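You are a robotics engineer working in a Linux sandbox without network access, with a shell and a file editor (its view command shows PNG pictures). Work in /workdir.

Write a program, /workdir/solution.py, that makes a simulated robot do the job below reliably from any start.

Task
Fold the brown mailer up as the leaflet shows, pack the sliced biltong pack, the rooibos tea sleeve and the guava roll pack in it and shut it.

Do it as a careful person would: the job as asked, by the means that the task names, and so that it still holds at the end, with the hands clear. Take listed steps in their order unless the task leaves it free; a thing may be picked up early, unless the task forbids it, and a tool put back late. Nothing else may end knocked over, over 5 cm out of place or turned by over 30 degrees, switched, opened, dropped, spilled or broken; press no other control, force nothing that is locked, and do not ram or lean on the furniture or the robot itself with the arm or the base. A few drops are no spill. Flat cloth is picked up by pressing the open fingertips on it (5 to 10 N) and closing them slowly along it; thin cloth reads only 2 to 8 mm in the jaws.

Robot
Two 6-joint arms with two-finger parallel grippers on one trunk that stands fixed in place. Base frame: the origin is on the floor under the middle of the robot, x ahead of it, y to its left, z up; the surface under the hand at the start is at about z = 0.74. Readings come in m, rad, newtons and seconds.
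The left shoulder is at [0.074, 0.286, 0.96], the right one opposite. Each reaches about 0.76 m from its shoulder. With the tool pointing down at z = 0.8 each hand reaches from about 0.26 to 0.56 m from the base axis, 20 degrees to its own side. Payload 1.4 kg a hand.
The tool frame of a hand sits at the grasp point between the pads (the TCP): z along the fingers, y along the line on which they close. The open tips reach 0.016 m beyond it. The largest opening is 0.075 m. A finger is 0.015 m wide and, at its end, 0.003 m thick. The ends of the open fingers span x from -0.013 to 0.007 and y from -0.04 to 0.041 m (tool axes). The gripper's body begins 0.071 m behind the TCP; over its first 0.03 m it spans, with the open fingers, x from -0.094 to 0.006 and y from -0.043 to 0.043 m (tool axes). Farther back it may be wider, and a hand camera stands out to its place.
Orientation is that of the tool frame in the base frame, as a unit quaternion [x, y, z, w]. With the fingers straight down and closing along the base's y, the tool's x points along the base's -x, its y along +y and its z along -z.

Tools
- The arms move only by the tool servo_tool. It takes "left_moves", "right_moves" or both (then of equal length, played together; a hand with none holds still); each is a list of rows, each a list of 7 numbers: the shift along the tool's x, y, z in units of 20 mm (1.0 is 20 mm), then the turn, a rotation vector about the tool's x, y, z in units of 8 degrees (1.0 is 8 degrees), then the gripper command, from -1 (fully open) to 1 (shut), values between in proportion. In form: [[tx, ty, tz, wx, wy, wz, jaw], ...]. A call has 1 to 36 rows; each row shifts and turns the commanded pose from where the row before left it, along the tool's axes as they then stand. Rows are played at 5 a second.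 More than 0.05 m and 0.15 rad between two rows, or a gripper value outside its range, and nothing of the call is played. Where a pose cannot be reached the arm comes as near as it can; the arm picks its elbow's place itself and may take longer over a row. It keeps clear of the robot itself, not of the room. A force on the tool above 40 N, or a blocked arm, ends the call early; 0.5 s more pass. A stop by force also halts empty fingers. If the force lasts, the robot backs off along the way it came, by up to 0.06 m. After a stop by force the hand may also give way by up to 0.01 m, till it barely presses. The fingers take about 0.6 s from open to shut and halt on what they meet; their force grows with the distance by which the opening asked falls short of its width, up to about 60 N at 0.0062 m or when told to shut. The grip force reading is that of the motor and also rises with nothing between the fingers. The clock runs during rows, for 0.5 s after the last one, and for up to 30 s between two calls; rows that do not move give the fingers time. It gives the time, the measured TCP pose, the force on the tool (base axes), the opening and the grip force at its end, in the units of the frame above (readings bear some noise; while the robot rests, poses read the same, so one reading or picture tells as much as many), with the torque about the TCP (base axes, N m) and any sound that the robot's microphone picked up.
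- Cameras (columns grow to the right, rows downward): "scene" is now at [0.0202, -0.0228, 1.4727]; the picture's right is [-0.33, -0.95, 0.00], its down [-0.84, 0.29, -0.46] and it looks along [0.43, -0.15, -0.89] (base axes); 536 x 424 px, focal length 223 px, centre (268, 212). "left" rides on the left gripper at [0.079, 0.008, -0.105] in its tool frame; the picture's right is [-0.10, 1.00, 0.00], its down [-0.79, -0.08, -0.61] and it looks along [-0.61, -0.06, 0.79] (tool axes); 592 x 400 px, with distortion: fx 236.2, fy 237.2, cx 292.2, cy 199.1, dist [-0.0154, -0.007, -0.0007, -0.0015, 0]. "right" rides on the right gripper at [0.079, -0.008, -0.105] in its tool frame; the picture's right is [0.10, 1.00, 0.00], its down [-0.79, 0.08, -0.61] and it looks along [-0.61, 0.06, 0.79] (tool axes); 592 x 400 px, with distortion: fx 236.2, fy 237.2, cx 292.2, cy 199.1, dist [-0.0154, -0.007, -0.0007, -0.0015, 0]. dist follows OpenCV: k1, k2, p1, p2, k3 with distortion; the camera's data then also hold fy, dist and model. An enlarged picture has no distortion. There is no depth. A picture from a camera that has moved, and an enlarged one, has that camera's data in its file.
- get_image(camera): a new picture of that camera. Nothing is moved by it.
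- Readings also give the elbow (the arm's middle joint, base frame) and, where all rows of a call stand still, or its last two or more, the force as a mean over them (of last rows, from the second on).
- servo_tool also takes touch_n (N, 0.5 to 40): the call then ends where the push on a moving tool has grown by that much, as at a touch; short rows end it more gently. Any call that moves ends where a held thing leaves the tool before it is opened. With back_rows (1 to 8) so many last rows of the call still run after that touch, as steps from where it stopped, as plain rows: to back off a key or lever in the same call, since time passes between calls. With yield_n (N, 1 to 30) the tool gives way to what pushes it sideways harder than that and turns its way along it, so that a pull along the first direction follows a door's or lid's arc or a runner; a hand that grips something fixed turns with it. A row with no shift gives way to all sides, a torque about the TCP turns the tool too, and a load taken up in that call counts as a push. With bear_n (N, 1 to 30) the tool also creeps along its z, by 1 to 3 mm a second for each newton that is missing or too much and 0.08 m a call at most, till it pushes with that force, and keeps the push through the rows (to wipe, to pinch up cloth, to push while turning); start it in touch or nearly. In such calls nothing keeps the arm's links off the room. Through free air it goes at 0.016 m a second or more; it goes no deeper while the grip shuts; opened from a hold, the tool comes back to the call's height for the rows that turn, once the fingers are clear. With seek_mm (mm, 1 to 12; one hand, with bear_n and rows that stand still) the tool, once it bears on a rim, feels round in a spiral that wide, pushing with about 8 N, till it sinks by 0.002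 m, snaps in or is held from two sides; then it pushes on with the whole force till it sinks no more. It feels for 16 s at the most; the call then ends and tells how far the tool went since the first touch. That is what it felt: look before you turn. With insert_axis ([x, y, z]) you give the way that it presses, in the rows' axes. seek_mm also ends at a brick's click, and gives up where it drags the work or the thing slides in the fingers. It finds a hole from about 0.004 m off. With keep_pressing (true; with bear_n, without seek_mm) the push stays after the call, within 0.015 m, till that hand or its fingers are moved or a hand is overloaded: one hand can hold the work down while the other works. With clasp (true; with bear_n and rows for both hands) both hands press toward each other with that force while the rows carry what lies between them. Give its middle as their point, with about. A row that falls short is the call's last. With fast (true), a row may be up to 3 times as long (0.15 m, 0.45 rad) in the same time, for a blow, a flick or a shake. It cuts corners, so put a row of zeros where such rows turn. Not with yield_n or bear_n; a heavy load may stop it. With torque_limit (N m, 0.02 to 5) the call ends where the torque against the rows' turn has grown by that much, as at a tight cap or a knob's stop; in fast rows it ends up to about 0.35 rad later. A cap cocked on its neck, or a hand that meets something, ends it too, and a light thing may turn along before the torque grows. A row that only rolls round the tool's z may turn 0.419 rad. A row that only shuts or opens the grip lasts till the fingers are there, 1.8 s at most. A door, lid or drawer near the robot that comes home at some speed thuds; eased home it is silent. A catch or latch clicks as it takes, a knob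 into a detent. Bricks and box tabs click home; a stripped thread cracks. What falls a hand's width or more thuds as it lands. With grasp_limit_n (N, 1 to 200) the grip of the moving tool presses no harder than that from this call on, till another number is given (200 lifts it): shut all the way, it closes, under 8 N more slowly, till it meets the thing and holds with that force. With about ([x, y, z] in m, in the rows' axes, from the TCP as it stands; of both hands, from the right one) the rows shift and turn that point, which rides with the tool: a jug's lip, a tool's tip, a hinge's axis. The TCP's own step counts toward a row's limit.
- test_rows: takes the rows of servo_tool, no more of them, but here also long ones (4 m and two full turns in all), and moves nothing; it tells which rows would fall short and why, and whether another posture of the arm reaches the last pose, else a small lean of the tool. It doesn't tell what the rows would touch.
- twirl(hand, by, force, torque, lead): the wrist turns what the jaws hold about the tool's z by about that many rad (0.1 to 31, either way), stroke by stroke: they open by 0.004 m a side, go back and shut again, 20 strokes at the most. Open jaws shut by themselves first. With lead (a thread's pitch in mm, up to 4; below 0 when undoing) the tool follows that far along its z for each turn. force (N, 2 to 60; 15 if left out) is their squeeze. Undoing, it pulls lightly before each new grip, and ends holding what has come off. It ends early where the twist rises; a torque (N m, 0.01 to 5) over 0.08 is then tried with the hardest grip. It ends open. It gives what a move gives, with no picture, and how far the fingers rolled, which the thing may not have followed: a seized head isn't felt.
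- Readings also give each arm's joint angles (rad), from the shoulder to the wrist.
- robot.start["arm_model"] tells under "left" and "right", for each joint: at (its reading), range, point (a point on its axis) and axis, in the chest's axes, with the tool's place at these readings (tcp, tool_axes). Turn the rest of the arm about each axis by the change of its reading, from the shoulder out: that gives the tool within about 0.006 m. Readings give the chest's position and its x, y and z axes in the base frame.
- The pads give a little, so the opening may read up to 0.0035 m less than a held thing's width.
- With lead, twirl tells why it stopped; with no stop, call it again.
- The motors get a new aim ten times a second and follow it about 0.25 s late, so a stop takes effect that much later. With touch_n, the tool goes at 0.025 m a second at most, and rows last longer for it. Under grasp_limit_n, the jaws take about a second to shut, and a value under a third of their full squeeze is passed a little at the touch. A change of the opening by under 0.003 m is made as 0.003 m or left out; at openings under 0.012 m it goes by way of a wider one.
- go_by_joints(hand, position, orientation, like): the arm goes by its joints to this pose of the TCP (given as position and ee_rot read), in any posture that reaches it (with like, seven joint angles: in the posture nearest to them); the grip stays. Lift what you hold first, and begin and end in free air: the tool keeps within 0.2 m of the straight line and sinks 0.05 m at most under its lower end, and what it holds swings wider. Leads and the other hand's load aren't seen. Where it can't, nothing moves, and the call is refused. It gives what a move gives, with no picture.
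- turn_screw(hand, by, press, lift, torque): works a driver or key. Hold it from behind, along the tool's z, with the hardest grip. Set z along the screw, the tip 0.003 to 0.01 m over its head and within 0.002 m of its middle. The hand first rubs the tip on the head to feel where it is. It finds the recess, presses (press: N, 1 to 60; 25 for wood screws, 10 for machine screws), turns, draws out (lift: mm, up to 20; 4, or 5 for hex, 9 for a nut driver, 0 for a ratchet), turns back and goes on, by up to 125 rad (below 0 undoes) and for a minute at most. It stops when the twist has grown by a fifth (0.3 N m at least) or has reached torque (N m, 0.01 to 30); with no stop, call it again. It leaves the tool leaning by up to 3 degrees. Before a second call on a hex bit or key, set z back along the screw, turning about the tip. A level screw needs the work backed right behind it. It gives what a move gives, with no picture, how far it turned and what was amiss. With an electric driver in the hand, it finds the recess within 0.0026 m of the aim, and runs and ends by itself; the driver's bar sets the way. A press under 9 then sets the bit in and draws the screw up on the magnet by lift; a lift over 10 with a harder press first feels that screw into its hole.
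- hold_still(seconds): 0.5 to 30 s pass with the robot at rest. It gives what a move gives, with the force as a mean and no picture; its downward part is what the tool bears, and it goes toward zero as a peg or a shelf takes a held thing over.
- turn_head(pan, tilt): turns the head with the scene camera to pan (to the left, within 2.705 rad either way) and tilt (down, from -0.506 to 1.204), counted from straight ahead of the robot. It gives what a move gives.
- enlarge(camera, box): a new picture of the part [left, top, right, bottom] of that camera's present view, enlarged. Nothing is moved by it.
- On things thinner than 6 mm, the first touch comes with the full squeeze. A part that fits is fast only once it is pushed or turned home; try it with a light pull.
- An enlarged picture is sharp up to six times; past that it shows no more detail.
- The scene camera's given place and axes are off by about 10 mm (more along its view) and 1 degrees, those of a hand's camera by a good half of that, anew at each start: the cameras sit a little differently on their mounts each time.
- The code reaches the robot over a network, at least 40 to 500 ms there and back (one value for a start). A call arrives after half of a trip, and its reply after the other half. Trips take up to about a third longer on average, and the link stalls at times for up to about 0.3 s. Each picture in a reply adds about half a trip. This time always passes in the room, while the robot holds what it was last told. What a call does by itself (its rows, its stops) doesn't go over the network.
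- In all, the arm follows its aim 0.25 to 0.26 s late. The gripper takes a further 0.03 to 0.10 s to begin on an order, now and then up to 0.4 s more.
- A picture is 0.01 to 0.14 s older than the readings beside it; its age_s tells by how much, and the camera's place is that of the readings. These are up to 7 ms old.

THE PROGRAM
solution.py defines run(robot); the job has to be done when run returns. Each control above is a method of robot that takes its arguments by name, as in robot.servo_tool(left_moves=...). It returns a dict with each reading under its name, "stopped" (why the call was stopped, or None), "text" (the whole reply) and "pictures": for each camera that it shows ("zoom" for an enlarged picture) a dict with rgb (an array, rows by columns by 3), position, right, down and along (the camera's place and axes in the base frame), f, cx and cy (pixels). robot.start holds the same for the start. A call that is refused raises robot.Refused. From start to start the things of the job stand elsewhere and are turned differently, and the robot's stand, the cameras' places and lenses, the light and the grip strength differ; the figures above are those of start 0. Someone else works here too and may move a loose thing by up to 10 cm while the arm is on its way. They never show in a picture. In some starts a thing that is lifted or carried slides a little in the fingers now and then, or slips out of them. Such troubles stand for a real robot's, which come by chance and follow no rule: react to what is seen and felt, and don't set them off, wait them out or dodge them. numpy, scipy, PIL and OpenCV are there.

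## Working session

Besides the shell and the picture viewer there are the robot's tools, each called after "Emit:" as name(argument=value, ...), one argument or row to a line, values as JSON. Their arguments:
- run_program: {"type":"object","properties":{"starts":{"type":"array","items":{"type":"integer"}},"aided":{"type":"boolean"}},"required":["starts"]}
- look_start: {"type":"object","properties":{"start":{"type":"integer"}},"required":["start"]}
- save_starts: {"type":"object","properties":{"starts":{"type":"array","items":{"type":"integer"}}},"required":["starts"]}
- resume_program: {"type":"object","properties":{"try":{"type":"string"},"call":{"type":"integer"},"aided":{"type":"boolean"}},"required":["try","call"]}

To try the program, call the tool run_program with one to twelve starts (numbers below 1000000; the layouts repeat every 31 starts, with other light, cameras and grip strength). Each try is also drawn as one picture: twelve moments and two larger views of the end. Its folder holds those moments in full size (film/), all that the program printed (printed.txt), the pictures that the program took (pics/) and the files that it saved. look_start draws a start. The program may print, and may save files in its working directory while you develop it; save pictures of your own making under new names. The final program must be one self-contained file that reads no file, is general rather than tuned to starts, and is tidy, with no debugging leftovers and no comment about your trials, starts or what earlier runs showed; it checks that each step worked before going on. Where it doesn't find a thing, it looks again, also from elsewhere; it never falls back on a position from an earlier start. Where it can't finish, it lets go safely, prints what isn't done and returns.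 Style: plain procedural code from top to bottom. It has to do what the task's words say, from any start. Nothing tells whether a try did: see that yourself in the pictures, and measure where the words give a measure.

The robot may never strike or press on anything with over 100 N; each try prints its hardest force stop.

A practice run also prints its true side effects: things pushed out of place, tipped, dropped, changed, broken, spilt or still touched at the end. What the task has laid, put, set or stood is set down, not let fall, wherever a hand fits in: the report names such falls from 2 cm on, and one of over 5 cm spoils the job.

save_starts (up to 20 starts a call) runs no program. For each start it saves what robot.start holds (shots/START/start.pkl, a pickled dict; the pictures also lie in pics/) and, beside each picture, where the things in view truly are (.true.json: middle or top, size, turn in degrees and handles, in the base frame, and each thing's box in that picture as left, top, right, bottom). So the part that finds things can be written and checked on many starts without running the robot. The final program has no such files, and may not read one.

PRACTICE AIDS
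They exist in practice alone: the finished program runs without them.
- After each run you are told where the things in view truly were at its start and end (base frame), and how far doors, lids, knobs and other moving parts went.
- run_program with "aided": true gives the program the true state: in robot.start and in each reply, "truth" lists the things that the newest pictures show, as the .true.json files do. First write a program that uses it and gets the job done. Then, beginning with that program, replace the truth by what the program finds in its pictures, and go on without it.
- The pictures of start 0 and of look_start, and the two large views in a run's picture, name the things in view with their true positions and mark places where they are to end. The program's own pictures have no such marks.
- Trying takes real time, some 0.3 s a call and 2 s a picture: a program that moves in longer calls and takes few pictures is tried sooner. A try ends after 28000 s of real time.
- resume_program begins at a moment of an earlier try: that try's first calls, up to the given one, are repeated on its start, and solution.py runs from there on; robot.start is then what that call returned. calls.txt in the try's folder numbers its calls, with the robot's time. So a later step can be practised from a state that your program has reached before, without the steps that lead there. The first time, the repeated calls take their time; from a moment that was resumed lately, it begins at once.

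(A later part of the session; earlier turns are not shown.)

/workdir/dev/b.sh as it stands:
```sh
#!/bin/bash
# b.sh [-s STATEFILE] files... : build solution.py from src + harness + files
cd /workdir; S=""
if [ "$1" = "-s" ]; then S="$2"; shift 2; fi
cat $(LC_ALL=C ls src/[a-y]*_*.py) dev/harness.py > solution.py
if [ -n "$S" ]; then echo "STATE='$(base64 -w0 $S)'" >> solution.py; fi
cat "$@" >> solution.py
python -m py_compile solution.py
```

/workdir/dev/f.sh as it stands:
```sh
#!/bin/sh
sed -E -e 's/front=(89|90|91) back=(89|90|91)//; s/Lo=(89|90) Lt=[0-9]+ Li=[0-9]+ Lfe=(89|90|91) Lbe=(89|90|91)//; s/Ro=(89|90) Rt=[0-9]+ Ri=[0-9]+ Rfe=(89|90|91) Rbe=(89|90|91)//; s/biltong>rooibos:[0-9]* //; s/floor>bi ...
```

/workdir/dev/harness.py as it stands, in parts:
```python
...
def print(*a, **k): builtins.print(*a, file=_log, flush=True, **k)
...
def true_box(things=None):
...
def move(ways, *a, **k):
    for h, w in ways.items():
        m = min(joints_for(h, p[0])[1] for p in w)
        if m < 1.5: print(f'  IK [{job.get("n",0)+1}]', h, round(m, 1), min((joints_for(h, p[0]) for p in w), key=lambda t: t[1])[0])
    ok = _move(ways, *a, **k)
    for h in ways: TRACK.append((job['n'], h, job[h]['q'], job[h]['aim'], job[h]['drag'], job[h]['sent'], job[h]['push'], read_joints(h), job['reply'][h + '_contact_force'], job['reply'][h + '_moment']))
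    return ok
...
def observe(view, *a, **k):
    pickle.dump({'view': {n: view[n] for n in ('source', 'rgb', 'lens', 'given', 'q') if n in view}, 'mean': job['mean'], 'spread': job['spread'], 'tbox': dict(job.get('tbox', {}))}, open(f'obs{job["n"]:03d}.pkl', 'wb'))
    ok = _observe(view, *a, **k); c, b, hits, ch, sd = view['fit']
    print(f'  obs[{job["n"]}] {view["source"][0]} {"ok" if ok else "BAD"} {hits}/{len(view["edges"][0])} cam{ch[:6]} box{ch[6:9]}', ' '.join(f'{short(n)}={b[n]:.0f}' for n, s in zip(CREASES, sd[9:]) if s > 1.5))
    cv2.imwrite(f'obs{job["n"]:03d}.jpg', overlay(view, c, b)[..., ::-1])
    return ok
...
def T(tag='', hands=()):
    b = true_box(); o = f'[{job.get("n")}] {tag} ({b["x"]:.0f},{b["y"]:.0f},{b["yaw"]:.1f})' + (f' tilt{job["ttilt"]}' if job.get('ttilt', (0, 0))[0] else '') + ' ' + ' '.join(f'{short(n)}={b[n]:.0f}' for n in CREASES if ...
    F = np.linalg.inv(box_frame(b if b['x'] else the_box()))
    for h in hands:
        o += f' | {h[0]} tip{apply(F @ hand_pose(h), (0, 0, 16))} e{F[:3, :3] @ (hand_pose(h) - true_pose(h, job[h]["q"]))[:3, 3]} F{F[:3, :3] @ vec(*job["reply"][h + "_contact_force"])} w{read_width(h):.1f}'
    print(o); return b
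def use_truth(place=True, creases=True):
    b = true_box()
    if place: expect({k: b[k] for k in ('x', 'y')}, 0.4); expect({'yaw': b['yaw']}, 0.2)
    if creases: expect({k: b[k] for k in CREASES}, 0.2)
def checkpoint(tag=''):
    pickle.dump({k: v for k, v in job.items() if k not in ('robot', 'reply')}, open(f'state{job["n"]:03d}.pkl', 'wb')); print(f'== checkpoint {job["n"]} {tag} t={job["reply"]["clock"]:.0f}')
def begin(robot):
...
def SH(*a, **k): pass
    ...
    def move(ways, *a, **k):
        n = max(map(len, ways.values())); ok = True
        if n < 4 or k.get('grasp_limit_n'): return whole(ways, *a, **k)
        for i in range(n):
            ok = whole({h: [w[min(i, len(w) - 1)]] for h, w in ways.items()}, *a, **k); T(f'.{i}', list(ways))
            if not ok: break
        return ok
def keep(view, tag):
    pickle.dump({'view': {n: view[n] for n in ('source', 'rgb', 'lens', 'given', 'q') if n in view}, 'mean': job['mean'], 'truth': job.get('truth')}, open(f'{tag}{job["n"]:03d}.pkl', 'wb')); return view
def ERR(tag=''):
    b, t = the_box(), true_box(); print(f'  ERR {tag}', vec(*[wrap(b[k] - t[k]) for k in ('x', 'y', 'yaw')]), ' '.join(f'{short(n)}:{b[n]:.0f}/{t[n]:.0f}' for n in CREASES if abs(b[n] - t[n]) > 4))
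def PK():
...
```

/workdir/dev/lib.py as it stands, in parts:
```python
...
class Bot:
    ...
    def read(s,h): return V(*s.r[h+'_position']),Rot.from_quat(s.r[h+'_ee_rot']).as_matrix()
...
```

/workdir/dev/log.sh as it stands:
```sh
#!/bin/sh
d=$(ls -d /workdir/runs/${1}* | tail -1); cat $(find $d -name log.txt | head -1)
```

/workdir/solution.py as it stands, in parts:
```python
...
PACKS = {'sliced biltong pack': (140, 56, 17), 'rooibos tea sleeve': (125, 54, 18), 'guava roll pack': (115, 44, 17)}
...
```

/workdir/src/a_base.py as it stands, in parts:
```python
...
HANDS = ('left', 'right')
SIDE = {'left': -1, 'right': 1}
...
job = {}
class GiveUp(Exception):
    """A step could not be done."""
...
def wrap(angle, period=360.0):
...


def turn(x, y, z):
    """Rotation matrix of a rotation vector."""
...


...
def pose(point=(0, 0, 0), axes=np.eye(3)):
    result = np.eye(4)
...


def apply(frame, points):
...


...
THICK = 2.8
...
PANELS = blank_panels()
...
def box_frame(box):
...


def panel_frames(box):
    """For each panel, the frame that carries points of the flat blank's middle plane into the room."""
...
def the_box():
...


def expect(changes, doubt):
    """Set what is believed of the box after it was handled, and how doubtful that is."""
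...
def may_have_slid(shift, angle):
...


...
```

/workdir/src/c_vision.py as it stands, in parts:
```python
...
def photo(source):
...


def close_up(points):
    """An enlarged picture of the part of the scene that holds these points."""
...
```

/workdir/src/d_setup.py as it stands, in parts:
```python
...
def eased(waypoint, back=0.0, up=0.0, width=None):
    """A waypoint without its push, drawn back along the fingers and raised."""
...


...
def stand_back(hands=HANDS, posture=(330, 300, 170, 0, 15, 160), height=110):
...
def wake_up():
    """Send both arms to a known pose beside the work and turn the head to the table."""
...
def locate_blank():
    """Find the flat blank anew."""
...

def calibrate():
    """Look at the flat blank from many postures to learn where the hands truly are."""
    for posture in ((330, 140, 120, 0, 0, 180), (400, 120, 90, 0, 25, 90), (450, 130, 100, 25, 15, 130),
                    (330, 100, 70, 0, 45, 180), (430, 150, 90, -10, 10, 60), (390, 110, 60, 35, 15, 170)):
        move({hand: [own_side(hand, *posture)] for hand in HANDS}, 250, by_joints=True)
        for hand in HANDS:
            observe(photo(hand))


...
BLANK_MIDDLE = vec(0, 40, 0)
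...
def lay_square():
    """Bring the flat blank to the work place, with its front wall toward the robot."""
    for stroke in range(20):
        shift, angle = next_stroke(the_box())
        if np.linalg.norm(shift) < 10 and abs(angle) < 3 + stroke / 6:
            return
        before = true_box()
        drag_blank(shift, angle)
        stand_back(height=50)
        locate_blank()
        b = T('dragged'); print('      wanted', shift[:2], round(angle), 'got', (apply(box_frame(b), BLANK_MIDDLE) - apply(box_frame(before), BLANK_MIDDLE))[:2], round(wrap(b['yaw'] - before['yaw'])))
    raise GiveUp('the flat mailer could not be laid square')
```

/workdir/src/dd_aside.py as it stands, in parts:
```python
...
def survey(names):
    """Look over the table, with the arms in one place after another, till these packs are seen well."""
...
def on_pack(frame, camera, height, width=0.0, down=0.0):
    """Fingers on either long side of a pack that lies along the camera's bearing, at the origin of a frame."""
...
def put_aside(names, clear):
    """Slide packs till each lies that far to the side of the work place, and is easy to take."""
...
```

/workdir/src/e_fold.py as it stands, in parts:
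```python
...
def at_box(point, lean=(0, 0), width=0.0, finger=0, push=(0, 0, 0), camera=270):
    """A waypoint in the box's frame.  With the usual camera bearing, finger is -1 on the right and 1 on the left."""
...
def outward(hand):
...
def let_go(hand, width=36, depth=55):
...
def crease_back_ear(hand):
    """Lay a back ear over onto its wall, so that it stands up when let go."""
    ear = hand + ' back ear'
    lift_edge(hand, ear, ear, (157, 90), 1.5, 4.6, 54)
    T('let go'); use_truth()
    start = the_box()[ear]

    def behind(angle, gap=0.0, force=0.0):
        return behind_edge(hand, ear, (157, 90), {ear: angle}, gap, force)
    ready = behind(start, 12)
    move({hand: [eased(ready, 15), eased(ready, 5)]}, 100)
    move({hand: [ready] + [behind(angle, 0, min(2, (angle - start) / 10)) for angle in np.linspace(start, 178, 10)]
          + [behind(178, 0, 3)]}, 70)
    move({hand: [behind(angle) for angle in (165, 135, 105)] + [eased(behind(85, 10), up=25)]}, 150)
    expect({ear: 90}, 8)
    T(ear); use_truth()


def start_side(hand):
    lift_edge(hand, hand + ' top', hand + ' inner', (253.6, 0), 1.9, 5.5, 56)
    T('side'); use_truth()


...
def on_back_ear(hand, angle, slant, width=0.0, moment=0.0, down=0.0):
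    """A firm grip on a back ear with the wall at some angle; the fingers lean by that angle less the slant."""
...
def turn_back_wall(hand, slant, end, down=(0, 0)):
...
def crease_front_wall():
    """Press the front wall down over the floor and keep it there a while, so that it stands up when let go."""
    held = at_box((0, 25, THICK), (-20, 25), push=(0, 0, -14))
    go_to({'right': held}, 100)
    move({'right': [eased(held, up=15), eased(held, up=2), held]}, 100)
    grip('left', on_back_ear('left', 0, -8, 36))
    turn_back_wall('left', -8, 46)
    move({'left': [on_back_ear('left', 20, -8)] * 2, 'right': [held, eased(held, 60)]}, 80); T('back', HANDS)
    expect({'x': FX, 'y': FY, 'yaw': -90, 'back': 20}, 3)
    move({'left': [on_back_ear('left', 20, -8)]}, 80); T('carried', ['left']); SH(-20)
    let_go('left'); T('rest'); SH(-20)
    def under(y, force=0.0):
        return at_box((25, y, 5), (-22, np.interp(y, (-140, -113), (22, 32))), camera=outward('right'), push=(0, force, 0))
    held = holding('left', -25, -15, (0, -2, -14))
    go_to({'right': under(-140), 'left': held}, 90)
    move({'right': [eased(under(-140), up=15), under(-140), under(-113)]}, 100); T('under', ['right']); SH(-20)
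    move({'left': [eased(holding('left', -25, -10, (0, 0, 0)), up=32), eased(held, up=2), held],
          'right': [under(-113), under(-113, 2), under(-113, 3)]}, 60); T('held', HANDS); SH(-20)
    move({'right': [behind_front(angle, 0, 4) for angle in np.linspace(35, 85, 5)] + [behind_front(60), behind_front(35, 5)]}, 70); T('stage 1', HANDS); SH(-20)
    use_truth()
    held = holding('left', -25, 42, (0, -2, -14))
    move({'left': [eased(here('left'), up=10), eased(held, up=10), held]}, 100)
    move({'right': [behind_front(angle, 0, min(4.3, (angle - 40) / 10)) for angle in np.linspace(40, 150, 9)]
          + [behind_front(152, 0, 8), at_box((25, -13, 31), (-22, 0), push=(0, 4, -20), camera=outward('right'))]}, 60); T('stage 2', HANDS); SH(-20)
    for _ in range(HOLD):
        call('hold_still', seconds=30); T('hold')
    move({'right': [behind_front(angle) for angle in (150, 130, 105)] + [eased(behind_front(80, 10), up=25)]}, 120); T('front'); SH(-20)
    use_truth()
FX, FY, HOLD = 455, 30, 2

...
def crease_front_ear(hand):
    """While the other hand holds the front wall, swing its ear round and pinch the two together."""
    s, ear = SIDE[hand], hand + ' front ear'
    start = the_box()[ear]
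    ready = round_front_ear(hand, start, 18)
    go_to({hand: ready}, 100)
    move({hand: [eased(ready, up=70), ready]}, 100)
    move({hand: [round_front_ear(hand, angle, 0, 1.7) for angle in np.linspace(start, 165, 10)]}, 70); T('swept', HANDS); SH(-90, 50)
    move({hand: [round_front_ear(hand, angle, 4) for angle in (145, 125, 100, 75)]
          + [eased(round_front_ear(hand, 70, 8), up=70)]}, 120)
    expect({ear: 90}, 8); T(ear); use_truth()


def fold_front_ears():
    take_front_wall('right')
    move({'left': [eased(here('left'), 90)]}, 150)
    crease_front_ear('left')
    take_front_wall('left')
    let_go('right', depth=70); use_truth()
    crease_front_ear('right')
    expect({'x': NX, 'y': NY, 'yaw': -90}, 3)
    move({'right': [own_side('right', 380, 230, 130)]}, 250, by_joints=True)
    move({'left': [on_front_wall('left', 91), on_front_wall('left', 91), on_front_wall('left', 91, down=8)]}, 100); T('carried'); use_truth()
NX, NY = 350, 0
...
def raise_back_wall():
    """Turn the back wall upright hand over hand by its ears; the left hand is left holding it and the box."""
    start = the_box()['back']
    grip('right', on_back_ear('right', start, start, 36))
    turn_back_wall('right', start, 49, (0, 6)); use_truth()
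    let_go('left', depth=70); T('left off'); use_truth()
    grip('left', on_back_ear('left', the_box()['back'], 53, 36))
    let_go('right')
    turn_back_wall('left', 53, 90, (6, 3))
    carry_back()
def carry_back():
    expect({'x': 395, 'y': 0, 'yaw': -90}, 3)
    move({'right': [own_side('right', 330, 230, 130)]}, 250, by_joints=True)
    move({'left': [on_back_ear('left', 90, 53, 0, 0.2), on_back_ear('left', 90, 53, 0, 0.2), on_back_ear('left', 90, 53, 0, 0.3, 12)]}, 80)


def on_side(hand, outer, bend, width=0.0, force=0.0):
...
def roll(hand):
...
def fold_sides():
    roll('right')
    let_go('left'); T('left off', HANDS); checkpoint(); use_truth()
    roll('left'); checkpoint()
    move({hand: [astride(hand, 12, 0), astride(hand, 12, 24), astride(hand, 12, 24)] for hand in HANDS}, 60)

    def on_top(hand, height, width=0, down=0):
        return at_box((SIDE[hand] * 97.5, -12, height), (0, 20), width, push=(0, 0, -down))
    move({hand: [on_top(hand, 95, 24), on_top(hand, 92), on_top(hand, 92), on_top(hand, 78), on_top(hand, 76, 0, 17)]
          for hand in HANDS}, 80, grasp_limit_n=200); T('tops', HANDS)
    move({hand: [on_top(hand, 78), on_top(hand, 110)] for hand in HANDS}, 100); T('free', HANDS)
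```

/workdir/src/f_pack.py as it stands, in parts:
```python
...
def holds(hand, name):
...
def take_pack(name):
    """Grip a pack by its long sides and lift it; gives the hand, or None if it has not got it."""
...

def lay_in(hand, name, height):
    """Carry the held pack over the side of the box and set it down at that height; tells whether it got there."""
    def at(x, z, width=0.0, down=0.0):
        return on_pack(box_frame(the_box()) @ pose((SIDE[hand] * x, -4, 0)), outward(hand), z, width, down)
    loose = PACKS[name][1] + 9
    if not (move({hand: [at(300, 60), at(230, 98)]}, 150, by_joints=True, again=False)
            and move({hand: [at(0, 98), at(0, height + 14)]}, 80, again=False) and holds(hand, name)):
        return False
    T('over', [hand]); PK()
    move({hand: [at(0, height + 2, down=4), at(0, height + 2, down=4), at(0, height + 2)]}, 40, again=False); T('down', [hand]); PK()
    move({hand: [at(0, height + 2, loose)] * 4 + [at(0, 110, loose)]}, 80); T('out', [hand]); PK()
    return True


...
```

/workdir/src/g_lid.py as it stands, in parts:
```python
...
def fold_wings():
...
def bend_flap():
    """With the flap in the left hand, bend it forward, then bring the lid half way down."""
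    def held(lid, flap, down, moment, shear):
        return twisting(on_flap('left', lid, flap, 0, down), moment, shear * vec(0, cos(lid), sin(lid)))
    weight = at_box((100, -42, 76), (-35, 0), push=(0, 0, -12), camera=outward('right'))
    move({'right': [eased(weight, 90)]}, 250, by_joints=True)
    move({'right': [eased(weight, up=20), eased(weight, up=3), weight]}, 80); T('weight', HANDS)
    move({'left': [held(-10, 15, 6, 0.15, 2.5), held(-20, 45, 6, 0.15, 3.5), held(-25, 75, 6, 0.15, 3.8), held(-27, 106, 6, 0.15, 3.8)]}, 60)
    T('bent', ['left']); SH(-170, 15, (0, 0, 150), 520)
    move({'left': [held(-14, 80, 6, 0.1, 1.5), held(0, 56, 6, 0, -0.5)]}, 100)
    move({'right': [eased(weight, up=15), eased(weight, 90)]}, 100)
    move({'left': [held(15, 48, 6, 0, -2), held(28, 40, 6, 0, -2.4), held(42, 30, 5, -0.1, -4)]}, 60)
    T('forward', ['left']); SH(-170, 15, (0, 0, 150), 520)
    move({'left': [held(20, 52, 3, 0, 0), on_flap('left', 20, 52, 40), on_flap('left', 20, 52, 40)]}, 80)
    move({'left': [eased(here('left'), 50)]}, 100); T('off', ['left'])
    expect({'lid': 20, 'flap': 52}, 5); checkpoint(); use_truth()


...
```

```bash
cd /workdir; cp -r src /workdir/dev/src_c9; python - <<'EOF'
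p='src/d_setup.py'; s=open(p).read()
s=s.replace('''def calibrate():''','''def box_extent(margin):
    """Points around the box as it is believed to stand."""
    points = np.vstack([apply(frame, [(x, y, 0) for x, y in PANELS[name][3]])
                        for name, frame in panel_frames(the_box()).items()])
    return np.r_[points - (margin, margin, 0), points + (margin, margin, 0)]


def look(*hands):
    """Update the belief from a close-up of the scene and from these hands' cameras."""
    may_have_slid(4, 1.5)
    found = [observe(view) for view in [close_up(box_extent(30))] + [photo(hand) for hand in hands]]
    ERR()
    return any(found)


def calibrate():''')
s=s.replace("""        before = true_box()
""","").replace("""        b = T('dragged'); print('      wanted', shift[:2], round(angle), 'got', (apply(box_frame(b), BLANK_MIDDLE) - apply(box_frame(before), BLANK_MIDDLE))[:2], round(wrap(b['yaw'] - before['yaw'])))
""","""        T('dragged')
""")
open(p,'w').write(s)

p='src/e_fold.py'; s=open(p).read()
s=s.replace("""    T('let go'); use_truth()
""","""    T('let go'); expect({ear: 17}, 7); look(hand)
""")
s=s.replace("""    T(ear); use_truth()


def start_side""","""    T(ear); look(hand)


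def start_side""")
s=s.replace("""    T('side'); use_truth()""","""    T('side'); expect({hand + ' top': 12}, 5); expect({hand + ' inner': 3}, 2); look(hand)""")
s=s.replace("""T('stage 1', HANDS); SH(-20)
    use_truth()
""","""T('stage 1', HANDS); SH(-20)
    expect({'front': 34, 'back': 13}, 5); may_have_slid(8, 2); look()
""")
s=s.replace("""T('front'); SH(-20)
    use_truth()
""","""T('front'); SH(-20)
    expect({'front': 96}, 7); expect({hand + ' front ear': -45 for hand in HANDS}, 10); look('right')
""")
s=s.replace("expect({ear: 90}, 8); T(ear); use_truth()","expect({ear: 88}, 6); T(ear); look(hand)")
s=s.replace("let_go('right', depth=70); use_truth()","let_go('right', depth=70); look()")
s=s.replace("T('carried'); use_truth()","T('carried'); look('right')")
s=s.replace("turn_back_wall('right', start, 49, (0, 6)); use_truth()","turn_back_wall('right', start, 49, (0, 6))")
s=s.replace("T('left off'); use_truth()","T('left off'); look('left')")
s=s.replace("""on_back_ear('left', 90, 53, 0, 0.3, 12)]}, 80)
""","""on_back_ear('left', 90, 53, 0, 0.3, 12)]}, 80)
    expect({'lid': -5}, 3); T('carried'); look('right')
""")
s=s.replace("T('left off', HANDS); checkpoint(); use_truth()","T('left off', HANDS); expect({'lid': 0}, 3); look('left')")
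s=s.replace("roll('left'); checkpoint()","roll('left')")
s=s.replace("""for hand in HANDS}, 100); T('free', HANDS)
""","""for hand in HANDS}, 100); T('free', HANDS)
    expect({f'{hand} {name}': angle for hand in HANDS for name, angle in
            (('top', 93), ('inner', 87), ('front ear', 90), ('back ear', 90))} | {'front': 90, 'back': 90}, 0.5)
    move({hand: [eased(at_box((SIDE[hand] * 270, -40, 130), camera=270))] for hand in HANDS}, 150)
    look(*HANDS)
""")
open(p,'w').write(s)

p='src/g_lid.py'; s=open(p).read()
s=s.replace("expect({'lid': 20, 'flap': 52}, 5); checkpoint(); use_truth()","expect({'lid': 15, 'flap': 53}, 5); look('left')")
open(p,'w').write(s)

p='src/f_pack.py'; s=open(p).read()
a=s.index('def lay_in')
s=s[:a]+'''def in_box(hand, x, z, width=0.0, down=0.0):
    """A hand with a pack over the box, x out from its middle; it leans to the front to keep the wrist off the lid."""
    frame = box_frame(the_box()) @ pose((SIDE[hand] * x, 9, 0), turn(10, 0, 0))
    return on_pack(frame, outward(hand), z, width, down)


def lay_in(hand, name, height):
    """Carry the held pack over the side of the box and set it down at that height; tells whether it got there."""
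    def carried(way, speed, **options):
        return move({hand: way}, speed, again=False, **options) and holds(hand, name)
    if not carried([in_box(hand, 290, 38)], 150, by_joints=True):
        return False
    look()
    if not carried([in_box(hand, x, z) for x, z in ((210, 38), (200, 102), (0, 102), (0, height + 18))], 80):
        return False
    T('over', [hand]); PK()
    move({hand: [in_box(hand, 0, height + 7, down=4)] * 2 + [in_box(hand, 0, height + 6)]}, 40); T('down', [hand]); PK()
    loose = PACKS[name][1] + 8
    move({hand: [in_box(hand, 0, height + 6, loose)] * 4 + [in_box(hand, 0, 105, loose)]}, 80); T('out', [hand]); PK()
    return True


def pack():
    height = THICK
    for name in PACKS:
        for _ in range(4):
            hand = take_pack(name)
            if hand and lay_in(hand, name, height):
                break
        else:
            raise GiveUp(f'the {name} could not be packed')
        keep(photo(hand), 'in')
        del job['spots'][name]
        height += PACKS[name][2]
        move({hand: [in_box(hand, 290, 120, 75)]}, 150)
'''
open(p,'w').write(s)
EOF
cat > dev/full.py <<'EOF'
def s_start():
    wake_up(); locate_blank(); T('start'); ERR(); job['spots'] = {}
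    calibrate(); ERR('cal')
def s_aside():
    survey(list(PACKS)); put_aside(list(PACKS), 325); PK()
def s_square():
    stand_back(); locate_blank(); lay_square(); look(); T('square')
def s_ears():
    for hand in HANDS: crease_back_ear(hand)
    for hand in HANDS[::-1]: start_side(hand)
def s_lid():
    look(); fold_wings(); bend_flap()
STAGES = [s_start, s_aside, s_square, s_ears, crease_front_wall, fold_front_ears, raise_back_wall, fold_sides, pack, s_lid, tuck_flap]
def run(robot):
    begin(robot)
    try:
        for i in range(job.get('stage', 0), len(STAGES)):
            STAGES[i](); job['stage'] = i + 1; checkpoint(STAGES[i].__name__)
            if STAGES[i].__name__ == globals().get('UNTIL'): break
    except GiveUp as e: print('GIVE UP', e)
    T('end'); PK()
EOF
grep -n use_truth src/*.py; dev/b.sh dev/full.py
```

```text
(no output)
```

Emit:
run_program(
  starts=[20,0],
  aided=true,
)

```text
start 20: the program ran to its end; ended at 667 s after 296 calls; force stops 3, the hardest at 40 N; side effects: none; picture: runs/067_start20/film.png
truly, at the start (base frame, m): brown mailer middle [0.338, -0.005, 0.741], turned -90.0 degrees; sliced biltong pack middle [0.489, 0.254, 0.748], turned 97.0 degrees; brown mailer inside top [0.342, -0.005, 0.743], turned -90.0 degrees; rooibos tea sleeve middle [0.555, -0.252, 0.749], turned 84.0 degrees; guava roll pack middle [0.264, -0.362, 0.748], turned -164.0 degrees; brown mailer right inner wall middle [0.338, -0.224, 0.741], turned to 0.0 degrees (shut 90.0, open 0.0); brown mailer right wall top middle [0.338, -0.185, 0.741], turned to 0.0 degrees (shut 90.0, open 0.0); brown mailer right outer wall middle [0.338, -0.145, 0.741], turned to -0.0 degrees (shut 90.0, open 0.0); brown mailer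 right front ear middle [0.241, -0.132, 0.741], turned to -0.0 degrees (shut 90.0, open 0.0); brown mailer right back ear middle [0.435, -0.132, 0.741], turned to 0.0 degrees (shut 90.0, open 0.0); brown mailer left front ear middle [0.241, 0.123, 0.741], turned to -0.0 degrees (shut 90.0, open 0.0); brown mailer left outer wall middle [0.338, 0.135, 0.741], turned to 0.0 degrees (shut 90.0, open 0.0); brown mailer front wall middle [0.24, -0.005, 0.741], turned to 0.0 degrees (shut 90.0, open 0.0); brown mailer left wall top middle [0.338, 0.175, 0.741], turned to 0.0 degrees (shut 90.0, open 0.0); brown mailer left inner wall middle [0.338, 0.214, 0.741], turned to 0.0 degrees (shut 90.0, open 0.0); brown mailer right lid wing middle [0.533, -0.124, 0.741], turned to 0.0 degrees (shut 90.0, open 0.0)
truly, at the end (base frame, m): brown mailer middle [0.475, -0.01, 0.741], turned -68.0 degrees; sliced biltong pack middle [0.409, -0.004, 0.751], turned -90.0 degrees; brown mailer inside top [0.479, -0.009, 0.743], turned -68.0 degrees; rooibos tea sleeve middle [0.408, -0.005, 0.769], turned -89.0 degrees; guava roll pack middle [0.406, 0.002, 0.786], turned -89.0 degrees; brown mailer left back ear middle [0.521, 0.115, 0.777], turned to 91.2 degrees (shut 90.0, open 0.0); brown mailer back wall middle [0.565, 0.025, 0.75], turned to 13.6 degrees (shut 90.0, open 0.0); brown mailer left outer wall middle [0.423, 0.12, 0.741], turned to 0.0 degrees (shut 90.0, open 0.0); brown mailer left lid wing middle [0.608, 0.171, 0.772], turned to 0.0 degrees (shut 90.0, open 0.0); brown mailer left wall top middle [0.408, 0.157, 0.742], turned to 8.1 degrees (shut 90.0, open 0.0); brown mailer front wall middle [0.384, -0.047, 0.741], turned to 0.0 degrees (shut 90.0, open 0.0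); brown mailer lid middle [0.652, 0.06, 0.772], turned to -1.0 degrees (shut 90.0, open 0.0); brown mailer left inner wall middle [0.394, 0.192, 0.75], turned to 4.0 degrees (shut 90.0, open 0.0); brown mailer left front ear middle [0.338, 0.072, 0.742], turned to 0.1 degrees (shut 90.0, open 0.0); brown mailer right back ear middle [0.595, -0.07, 0.777], turned to 90.8 degrees (shut 90.0, open 0.0); brown mailer right front ear middle [0.432, -0.165, 0.742], turned to 0.0 degrees (shut 90.0, open 0.0)
truly, parts that move: brown mailer right inner wall turns from 90 (shut) to 0 (open) degrees: 0 at the start, 0 to 20.6 on the way, 4.7 at the end; brown mailer right wall top turns from 90 (shut) to 0 (open) degrees: 0 at the start, 0 to 30 on the way, 9 at the end; brown mailer right outer wall turns from 90 (shut) to 0 (open) degrees: -0 at the start, -0 to 0.6 on the way, 0.1 at the end; brown mailer right front ear turns from 90 (shut) to 0 (open) degrees: -0 at the start, -0.3 to 0.2 on the way, 0 at the end; brown mailer right back ear turns from 90 (shut) to 0 (open) degrees: 0 at the start, 0 to 172 on the way, 90.8 at the end; brown mailer left front ear turns from 90 (shut) to 0 (open) degrees: -0 at the start, -0 to 0.1 on the way, 0.1 at the end; brown mailer left outer wall turns from 90 (shut) to 0 (open) degrees: 0 at the start, -0.7 to 0.9 on the way, 0 at the end; brown mailer front wall turns from 90 (shut) to 0 (open) degrees: 0 at the start, 0 to 2.4 on the way, 0 at the end

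start 0: the program ran to its end; ended at 514 s after 271 calls; force stops 2, the hardest at 42 N; side effects: home parcel right front ear is still touched; picture: runs/067_start0/film.png
truly, at the start (base frame, m): brown mailer middle [0.308, -0.052, 0.741], turned -102.0 degrees; sliced biltong pack middle [0.455, 0.271, 0.748], turned 92.0 degrees; brown mailer inside top [0.312, -0.053, 0.743], turned -102.0 degrees; rooibos tea sleeve middle [0.233, -0.474, 0.749], turned -103.0 degrees; guava roll pack middle [0.523, -0.303, 0.748], turned 61.0 degrees; brown mailer left front ear middle [0.24, 0.093, 0.741], turned to -0.0 degrees (shut 90.0, open 0.0); brown mailer left outer wall middle [0.338, 0.085, 0.741], turned to 0.0 degrees (shut 90.0, open 0.0); brown mailer left wall top middle [0.346, 0.124, 0.741], turned to 0.0 degrees (shut 90.0, open 0.0); brown mailer front wall middle [0.212, -0.032, 0.741], turned to 0.0 degrees (shut 90.0, open 0.0); brown mailer left inner wall middle [0.354, 0.162, 0.741], turned to 0.0 degrees (shut 90.0, open 0.0); brown mailer left back ear middle [0.429, 0.052, 0.741], turned to 0.0 degrees (shut 90.0, open 0.0); brown mailer right inner wall middle [0.261, -0.266, 0.741], turned to 0.0 degrees (shut 90.0, open 0.0); brown mailer right wall top middle [0.27, -0.228, 0.741], turned to 0.0 degrees (shut 90.0, open 0.0); brown mailer back wall middle [0.404, -0.073, 0.741], turned to -0.0 degrees (shut 90.0, open 0.0); brown mailer right outer wall middle [0.278, -0.189, 0.741], turned to -0.0 degrees (shut 90.0, open 0.0); brown mailer right back ear middle [0.375, -0.197, 0.741], turned to 0.0 degrees (shut 90.0, open 0.0)
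truly, at the end (base frame, m): brown mailer middle [0.197, -0.386, 0.927], turned -84.0 degrees; sliced biltong pack middle [0.349, 0.217, 0.748], turned -96.0 degrees; rooibos tea sleeve middle [0.233, -0.474, 0.749], turned -103.0 degrees; guava roll pack middle [0.523, -0.395, 0.748], turned 59.0 degrees; brown mailer right front ear middle [0.213, -0.474, 0.99], turned to 93.6 degrees (shut 90.0, open 0.0); brown mailer right outer wall middle [0.21, -0.524, 0.95], turned to -0.9 degrees (shut 90.0, open 0.0); brown mailer right wall top middle [0.213, -0.563, 0.956], turned to -0.1 degrees (shut 90.0, open 0.0); brown mailer front wall middle [0.188, -0.375, 0.996], turned to 91.2 degrees (shut 90.0, open 0.0); brown mailer right back ear middle [0.277, -0.516, 0.882], turned to 0.9 degrees (shut 90.0, open 0.0); brown mailer right inner wall middle [0.216, -0.601, 0.962], turned to -0.1 degrees (shut 90.0, open 0.0); brown mailer back wall middle [0.266, -0.391, 0.86], turned to 21.9 degrees (shut 90.0, open 0.0); brown mailer left front ear middle [0.194, -0.278, 0.956], turned to 87.8 degrees (shut 90.0, open 0.0); brown mailer right lid wing middle [0.362, -0.507, 0.833], turned to 0.9 degrees (shut 90.0, open 0.0); brown mailer left inner wall middle [0.244, -0.255, 0.951], turned to 70.8 degrees (shut 90.0, open 0.0); brown mailer left back ear middle [0.269, -0.287, 0.867], turned to 89.7 degrees (shut 90.0, open 0.0); brown mailer lid middle [0.35, -0.39, 0.812], turned to 2.0 degrees (shut 90.0, open 0.0)
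truly, parts that move: brown mailer left front ear turns from 90 (shut) to 0 (open) degrees: -0 at the start, -77.5 to 167.2 on the way, 87.8 at the end; brown mailer left outer wall turns from 90 (shut) to 0 (open) degrees: 0 at the start, 0 to 91 on the way, 47.6 at the end; brown mailer left wall top turns from 90 (shut) to 0 (open) degrees: 0 at the start, 0 to 89 on the way, 35.9 at the end; brown mailer front wall turns from 90 (shut) to 0 (open) degrees: 0 at the start, 0 to 161 on the way, 91.2 at the end; brown mailer left inner wall turns from 90 (shut) to 0 (open) degrees: 0 at the start, 0 to 126.6 on the way, 70.8 at the end; brown mailer left back ear turns from 90 (shut) to 0 (open) degrees: 0 at the start, 0 to 172 on the way, 89.7 at the end; brown mailer right inner wall turns from 90 (shut) to 0 (open) degrees: 0 at the start, -0.7 to 0 on the way, -0.1 at the end; brown mailer right wall top turns from 90 (shut) to 0 (open) degrees: 0 at the start, -0.7 to 0.1 on the way, -0.1 at the end
```

```bash
cd /workdir; cat > dev/lg.sh <<'EOF'
#!/bin/bash
# lg.sh RUN [from-checkpoint-tag] [lines]: compact log
/workdir/dev/log.sh $1 | /workdir/dev/f.sh | { if [ -n "$2" ]; then sed -n "/$2/,\$p"; else cat; fi; } | sed -E 's/cam\[[^]]*\] //; s/np.float64//g' | cut -c1-${W:-190} | head -${3:-70}
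EOF
chmod +x dev/lg.sh; dev/lg.sh 067_start20 "checkpoint.*s_start" 95
```

```text
== checkpoint 22 s_start t=24
survey {'sliced ': ((0.97), array([480.6, 253.8, 97.6])), 'rooibos': ((0.81), array([ 552.4, -250. , 83.7])), 'guava r': ((0.88), array([ 251.9, -362.5, 16.2]))}
 look_down guava r 0.99 [ 250.1 -356.5 17.2] [-1.8 6. 1. ]
 slide guava r [ 250.1 -356.5 17.2] [ 350. -365. 17.2] 105
 look_down guava r 0 None None
survey {'guava r': ((0.89), array([ 257.4, -364.3, 16.4]))}
 look_down guava r 1.0 [ 255.9 -357.1 17.2] [-1.5 7.2 0.8]
 look_down guava r 1.0 [ 255.9 -356.8 17.5] [0. 0.3 0.3]
 slide guava r [ 255.9 -356.8 17.5] [ 350. -365. 17.5] 105
 look_down guava r 0.88 [ 328.9 -361.3 17.6] [-21.1 3.7 0.1]
 look_down guava r 0.91 [ 329. -363. 17.8] [ 0.1 -1.7 0.2]
 look_down sliced 0.99 [480.9 254. 96.8] [ 0.2 0.2 -0.8]
 slide sliced [480.9 254. 96.8] [485. 440. 96.8] 180
 look_down sliced 1.0 [493. 438.8 97.5] [ 8. -1.2 0.7]
 look_down rooibos 0.87 [ 546. -246.9 85.4] [-6.5 3.1 1.7]
 slide rooibos [ 546. -246.9 85.4] [ 530. -395. 85.4] 180
 look_down rooibos 0.76 [ 536.7 -398.4 82.4] [ 6.7 -3.4 -3. ]
 sli[-448. 161. 8.] 8/0 roo[398. 206. 9.] -8/0 gua[361. 3. 8.] -73/0
== checkpoint 56 s_aside t=88
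 obs[58] s ok 531/871 box[-4.7 4. -0.1] 
 obs[62] s ok 495/786 box[-4.1 0.6 -1.1] 
[62] dragged (393,10,-91.1) 
 obs[66] s ok 493/831 box[-3. 1.3 -0.6] 
[66] dragged (400,10,-90.6) 
 obs[67] s ok 1697/1968 box[-0.2 1.2 -0.2] 
 ERR [-7.2 4.5 -0.2] 
[67] square (400,10,-90.6) 
== checkpoint 67 s_square t=112
[69] down (400,10,-90.5) | l tip[-150.1 79.1 3.5] e[-2.1 -3.8 0. ] F[-1.5 -1.9 9. ] w44.9 | r tip[40.4 78.9 1.2] e[-0.7 -3.5 -1.6] F[ 2.1 -0.8 14.7] w0.0
 felt left 0.2 sd 1.4
 felt right -1.6 sd 1.6
[70] pressed (400,10,-90.5) Lbe=2 | l tip[-133.6 78.4 8.8] e[ 2.9 -4.5 5.3] F[-5.3 -3.3 0.9] w45.4
[71] lifted (400,10,-90.5) Lbe=38 | l tip[-121.5 78.6 41. ] e[-5.8 -4. -7.4] F[-4.4 -1.5 0.7] w45.4
[72] let go (400,10,-90.5) Lbe=14
 obs[74] s ok 1429/1634 box[0. 0.1 0. ] Lbe=14
 obs[74] l ok 736/1076 box[ 0.5 -0.1 -0.1] 
 ERR [-6.6 4.5 -0.4] 
[77] left back ear (400,10,-90.5) Lbe=91
 obs[79] s ok 1479/1645 box[-0.2 -0. 0. ] Lbe=89
 obs[79] l ok 767/1097 box[ 0.1 -0.2 -0. ] 
 ERR [-6.7 4.2 -0.4] 
[81] down (400,11,-90.6) Lbe=91 | l tip[-49.1 79.5 1.1] e[-1.4 -3.9 -1.6] F[-1.3 1.9 12.6] w0.0 | r tip[142.4 78.4 4. ] e[ 1.1 -3.5 0.6] F[ 0.9 -0.9 8.1] w44.5
 felt right 0.8 sd 0.9
 felt left -1.7 sd 0.9
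[82] pressed (400,11,-90.6) Lbe=91 Rbe=4 | r tip[126.3 77.9 11. ] e[-3.6 -3.9 7.5] F[ 4.7 -0.5 0.6] w45.1
[83] lifted (400,11,-90.6) Lbe=91 Rbe=34 | r tip[117.1 78. 37.6] e[ 7.9 -4. -10.8] F[4. 0.2 1.3] w45.1
[84] let go (400,11,-90.6) Lbe=91 Rbe=11
 obs[86] s ok 1354/1641 box[-0.1 0.1 -0. ] Rbe=12
 obs[86] r ok 795/1220 box[0.4 0. 0. ] 
 ERR [-6.4 3.3 -0.3] 
[89] right back ear (400,11,-90.6) Lbe=91 Rbe=92
 obs[91] s ok 1396/1659 box[-0.1 0.1 -0. ] Rbe=89
 obs[91] r ok 798/1155 box[ 0. 0.1 -0. ] 
 ERR [-6.5 3.5 -0.3] 
[93] down (400,10,-90.5) Lbe=91 Rbe=91 | l tip[-49.8 -7.1 2.4] e[-0.3 -0.8 -0.4] F[-3.9 3.1 15. ] w0.0 | r tip[237.5 -12. 1. ] e[ 1.4 -3.8 -2.7] F[-0.6 -1.6 6.9] w44.9
 felt right -2.3 sd 0.9
 felt left -0.4 sd 1.0
[94] pressed (400,10,-90.5) Lbe=91 Rbe=91 | r tip[222.4 -10.7 7.3] e[-2.2 -2.6 3.6] F[ 5.4 -2.4 -2. ] w45.6
[95] lifted (400,10,-90.5) Lbe=91 Rt=30 Ri=21 Rbe=91 | r tip[196.9 -10. 62.1] e[ 3.8 -2.1 -4.5] F[ 4.8 -1. 1.1] w45.4
[96] side (400,10,-90.5) Lbe=91 Rt=9 Ri=4 Rbe=91
 obs[98] s ok 1380/1720 box[-0.1 -0.1 -0. ] Rt=11 Ri=3
 obs[98] r ok 731/1149 box[-0.4 -0.2 -0. ] Rt=12 Ri=3
 ERR [-6.9 4.2 -0.4] 
[100] down (400,10,-90.5) Lbe=91 Rt=9 Ri=4 Rbe=91 | l tip[-244.8 -7.8 3. ] e[-0.3 -2.5 -0.6] F[0.7 0.5 8.1] w44.9 | r tip[ 40.3 -10.3 3.4] e[-0.7 -2.9 0.6] F[ 3.1 -0.9 12.8] w0.0
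 felt left -0.4 sd 1.0
 felt right 0.6 sd 0.8
[101] pressed (400,10,-90.5) Lbe=91 Rt=9 Ri=4 Rbe=91 | l tip[-229.8 -8.1 6.6] e[ 3.5 -2.7 2.9] F[-5.7 -1.4 -1.2] w45.6
[102] lifted (400,10,-90.5) Lt=30 Li=20 Lbe=91 Rt=9 Ri=4 Rbe=91 | l tip[-204.6 -8. 62.9] e[-2.9 -2.3 -3.7] F[-3.8 -2.3 0.2] w45.4
[103] side (400,10,-90.5) Lt=9 Li=5 Lbe=91 Rt=9 Ri=4 Rbe=91
 obs[105] s ok 1373/1486 box[-0. 0.1 0. ] Lt=12 Li=3 Rt=12 Ri=3
 obs[105] l ok 641/1192 box[-0.3 0.1 0. ] Lt=12 Li=3 Rt=12 Ri=3
 ERR [-7.2 4.4 -0.4] 
== checkpoint 105 s_ears t=187
[111] pinched (400,11,-90.5) Lt=9 Li=5 Lbe=91 Rt=9 Ri=4 Rbe=91 | l tip[-102.4 93.1 18.3] e[ 0.2 -1.4 -0.2] F[-2.3 -2.6 2. ] w2.1
[112] turned (400,11,-90.5) back=46 lid=-2 Lt=9 Li=5 Lbe=90 Rt=9 Ri=4 Rbe=91 | l tip[-102.5 68.5 39.7] e[ 0.2 -1.5 -1.9] F[0.1 2.6 0.1] w2.1 | r tip[-2.8 12.1 5. ] e[ 0.3 -5.4 2.2] F[ 3.4 -4
[113] back (396,9,-90.9) back=20 lid=-2 Lt=9 Li=5 Lbe=90 Rt=9 Ri=4 Rbe=91 | l tip[-103.6 85. 29.7] e[ 1.5 -4.5 -1.2] F[-0.7 -3.3 0. ] w2.1 | r tip[11.6 -1.5 54.1] e[-2.9 1.6 0.4] F[-1.6 2.6 
[114] carried (457,25,-90.3) back=19 lid=-2 Lt=9 Li=5 Lbe=90 Rt=9 Ri=4 Rbe=91 | l tip[-103.2 85.4 30. ] e[ 2.3 -4.7 -0.9] F[-2.3 -4.8 1.6] w2.1
[115] rest (460,25,-90.5) tilt(14, 16) back=16 lid=-2 Lt=9 Li=5 Lbe=90 Rt=9 Ri=4 Rbe=91
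[117] under (460,25,-90.5) tilt(14, 16) back=16 lid=-2 Lt=9 Li=5 Lbe=90 Rt=9 Ri=4 Rbe=91 | r tip[ 24.2 -143. 7.5] e[ 2.9 -24.1 3.2] F[ 6. -15.6 22.1] w0.0
 ![118] stopped in row 8 (right hand): the force on the tool passed its limit at 40 N (the readings are from after the stop); the commanded pose is now the measured one []
 ![119] stopped in row 6 (right hand): the force on the tool passed its limit at 40 N (the readings are from after the stop); the commanded pose is now the measured one []
[119] held (470,26,-89.7) tilt(6, 7) front=2 back=14 lid=-2 Lt=9 Li=5 Lbe=90 Rt=9 Ri=4 Rbe=91 | l tip[-27.9 -24.2 15.3] e[0. 0. 0.] F[-0.6 -0.5 -0.3] w0.0 | r tip[ 19. -135.8 10. ] e[0. 0. 0
[120] stage 1 (489,27,-84.9) tilt(11, 12) back=14 lid=-2 Lt=9 Li=5 Lbe=90 Rt=9 Ri=4 Rbe=91 | l tip[-28.7 -30. 23.7] e[ 1.6 10.4 8.3] F[-0.5 1.8 0.9] w0.0 | r tip[ 11.1 -156.5 26. ] e[ 2.9 0.
 obs[121] s ok 661/1430 box[21.1 0.2 4.4] front=24 back=2 Lt=12 Li=3 Rt=12 Ri=2
 ERR [-12.9 3.2 -0.7] front:24/1 back:2/14
[123] stage 2 (492,27,-85.2) back=13 Lt=9 Li=5 Lbe=90 Rt=9 Ri=4 Rbe=91 | l tip[-30.6 14.5 1.4] e[ -1.3 -11.4 -1.2] F[-0.9 -0.4 15.9] w0.0 | r tip[ 35.2 -26.1 5. ] e[ 13.9 2.5 -25.7] F[-0.3 -
[124] hold (492,27,-85.2) back=13 Lt=9 Li=5 Lbe=90 Rt=9 Ri=4 Rbe=91
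[125] hold (492,27,-85.1) back=13 Lt=9 Li=5 Lbe=90 Rt=9 Ri=4 Rbe=91
[126] front (492,27,-85.1) back=13 Lt=9 Li=5 Lbe=90 Rt=9 Ri=4 Rbe=91
 obs[128] s BAD 405/1410 box[ 2.3 -0.8 0. ] front=96 Lt=12 Li=3 Lfe=-45 Rt=12 Ri=2 Rfe=-45
 obs[128] r BAD 61/543 box[ 2.8 1.9 -0.9] front=96 Lt=12 Li=3 Lfe=-45 Rt=12 Ri=2 Rfe=-45
 ERR [-15.9 3.2 -0.5] front:96/1 back:2/13 Lfe:-45/-0 Rfe:-45/-0
== checkpoint 128 crease_front_wall t=296
[132] pinched (492,27,-85.1) back=13 Lt=9 Li=5 Lbe=90 Rt=9 Ri=5 Rbe=91 | r tip[ 42.3 -74. 32.9] e[ 2.3 -0.1 -0.9] F[ 0.2 -0.8 1.2] w0.0
[137] swept (489,29,-83.9) back=13 Lt=9 Li=5 Lbe=90 Rt=9 Ri=5 Rbe=91 | l tip[ -64.8 -105.4 23.2] e[ 0.2 -9.9 -1.7] F[ 0.3 2.8 -0.8] w69.9 | r tip[ 57.3 -93.1 8.1] e[ 15.8 -17.3 -25.4] F[-1.5
```

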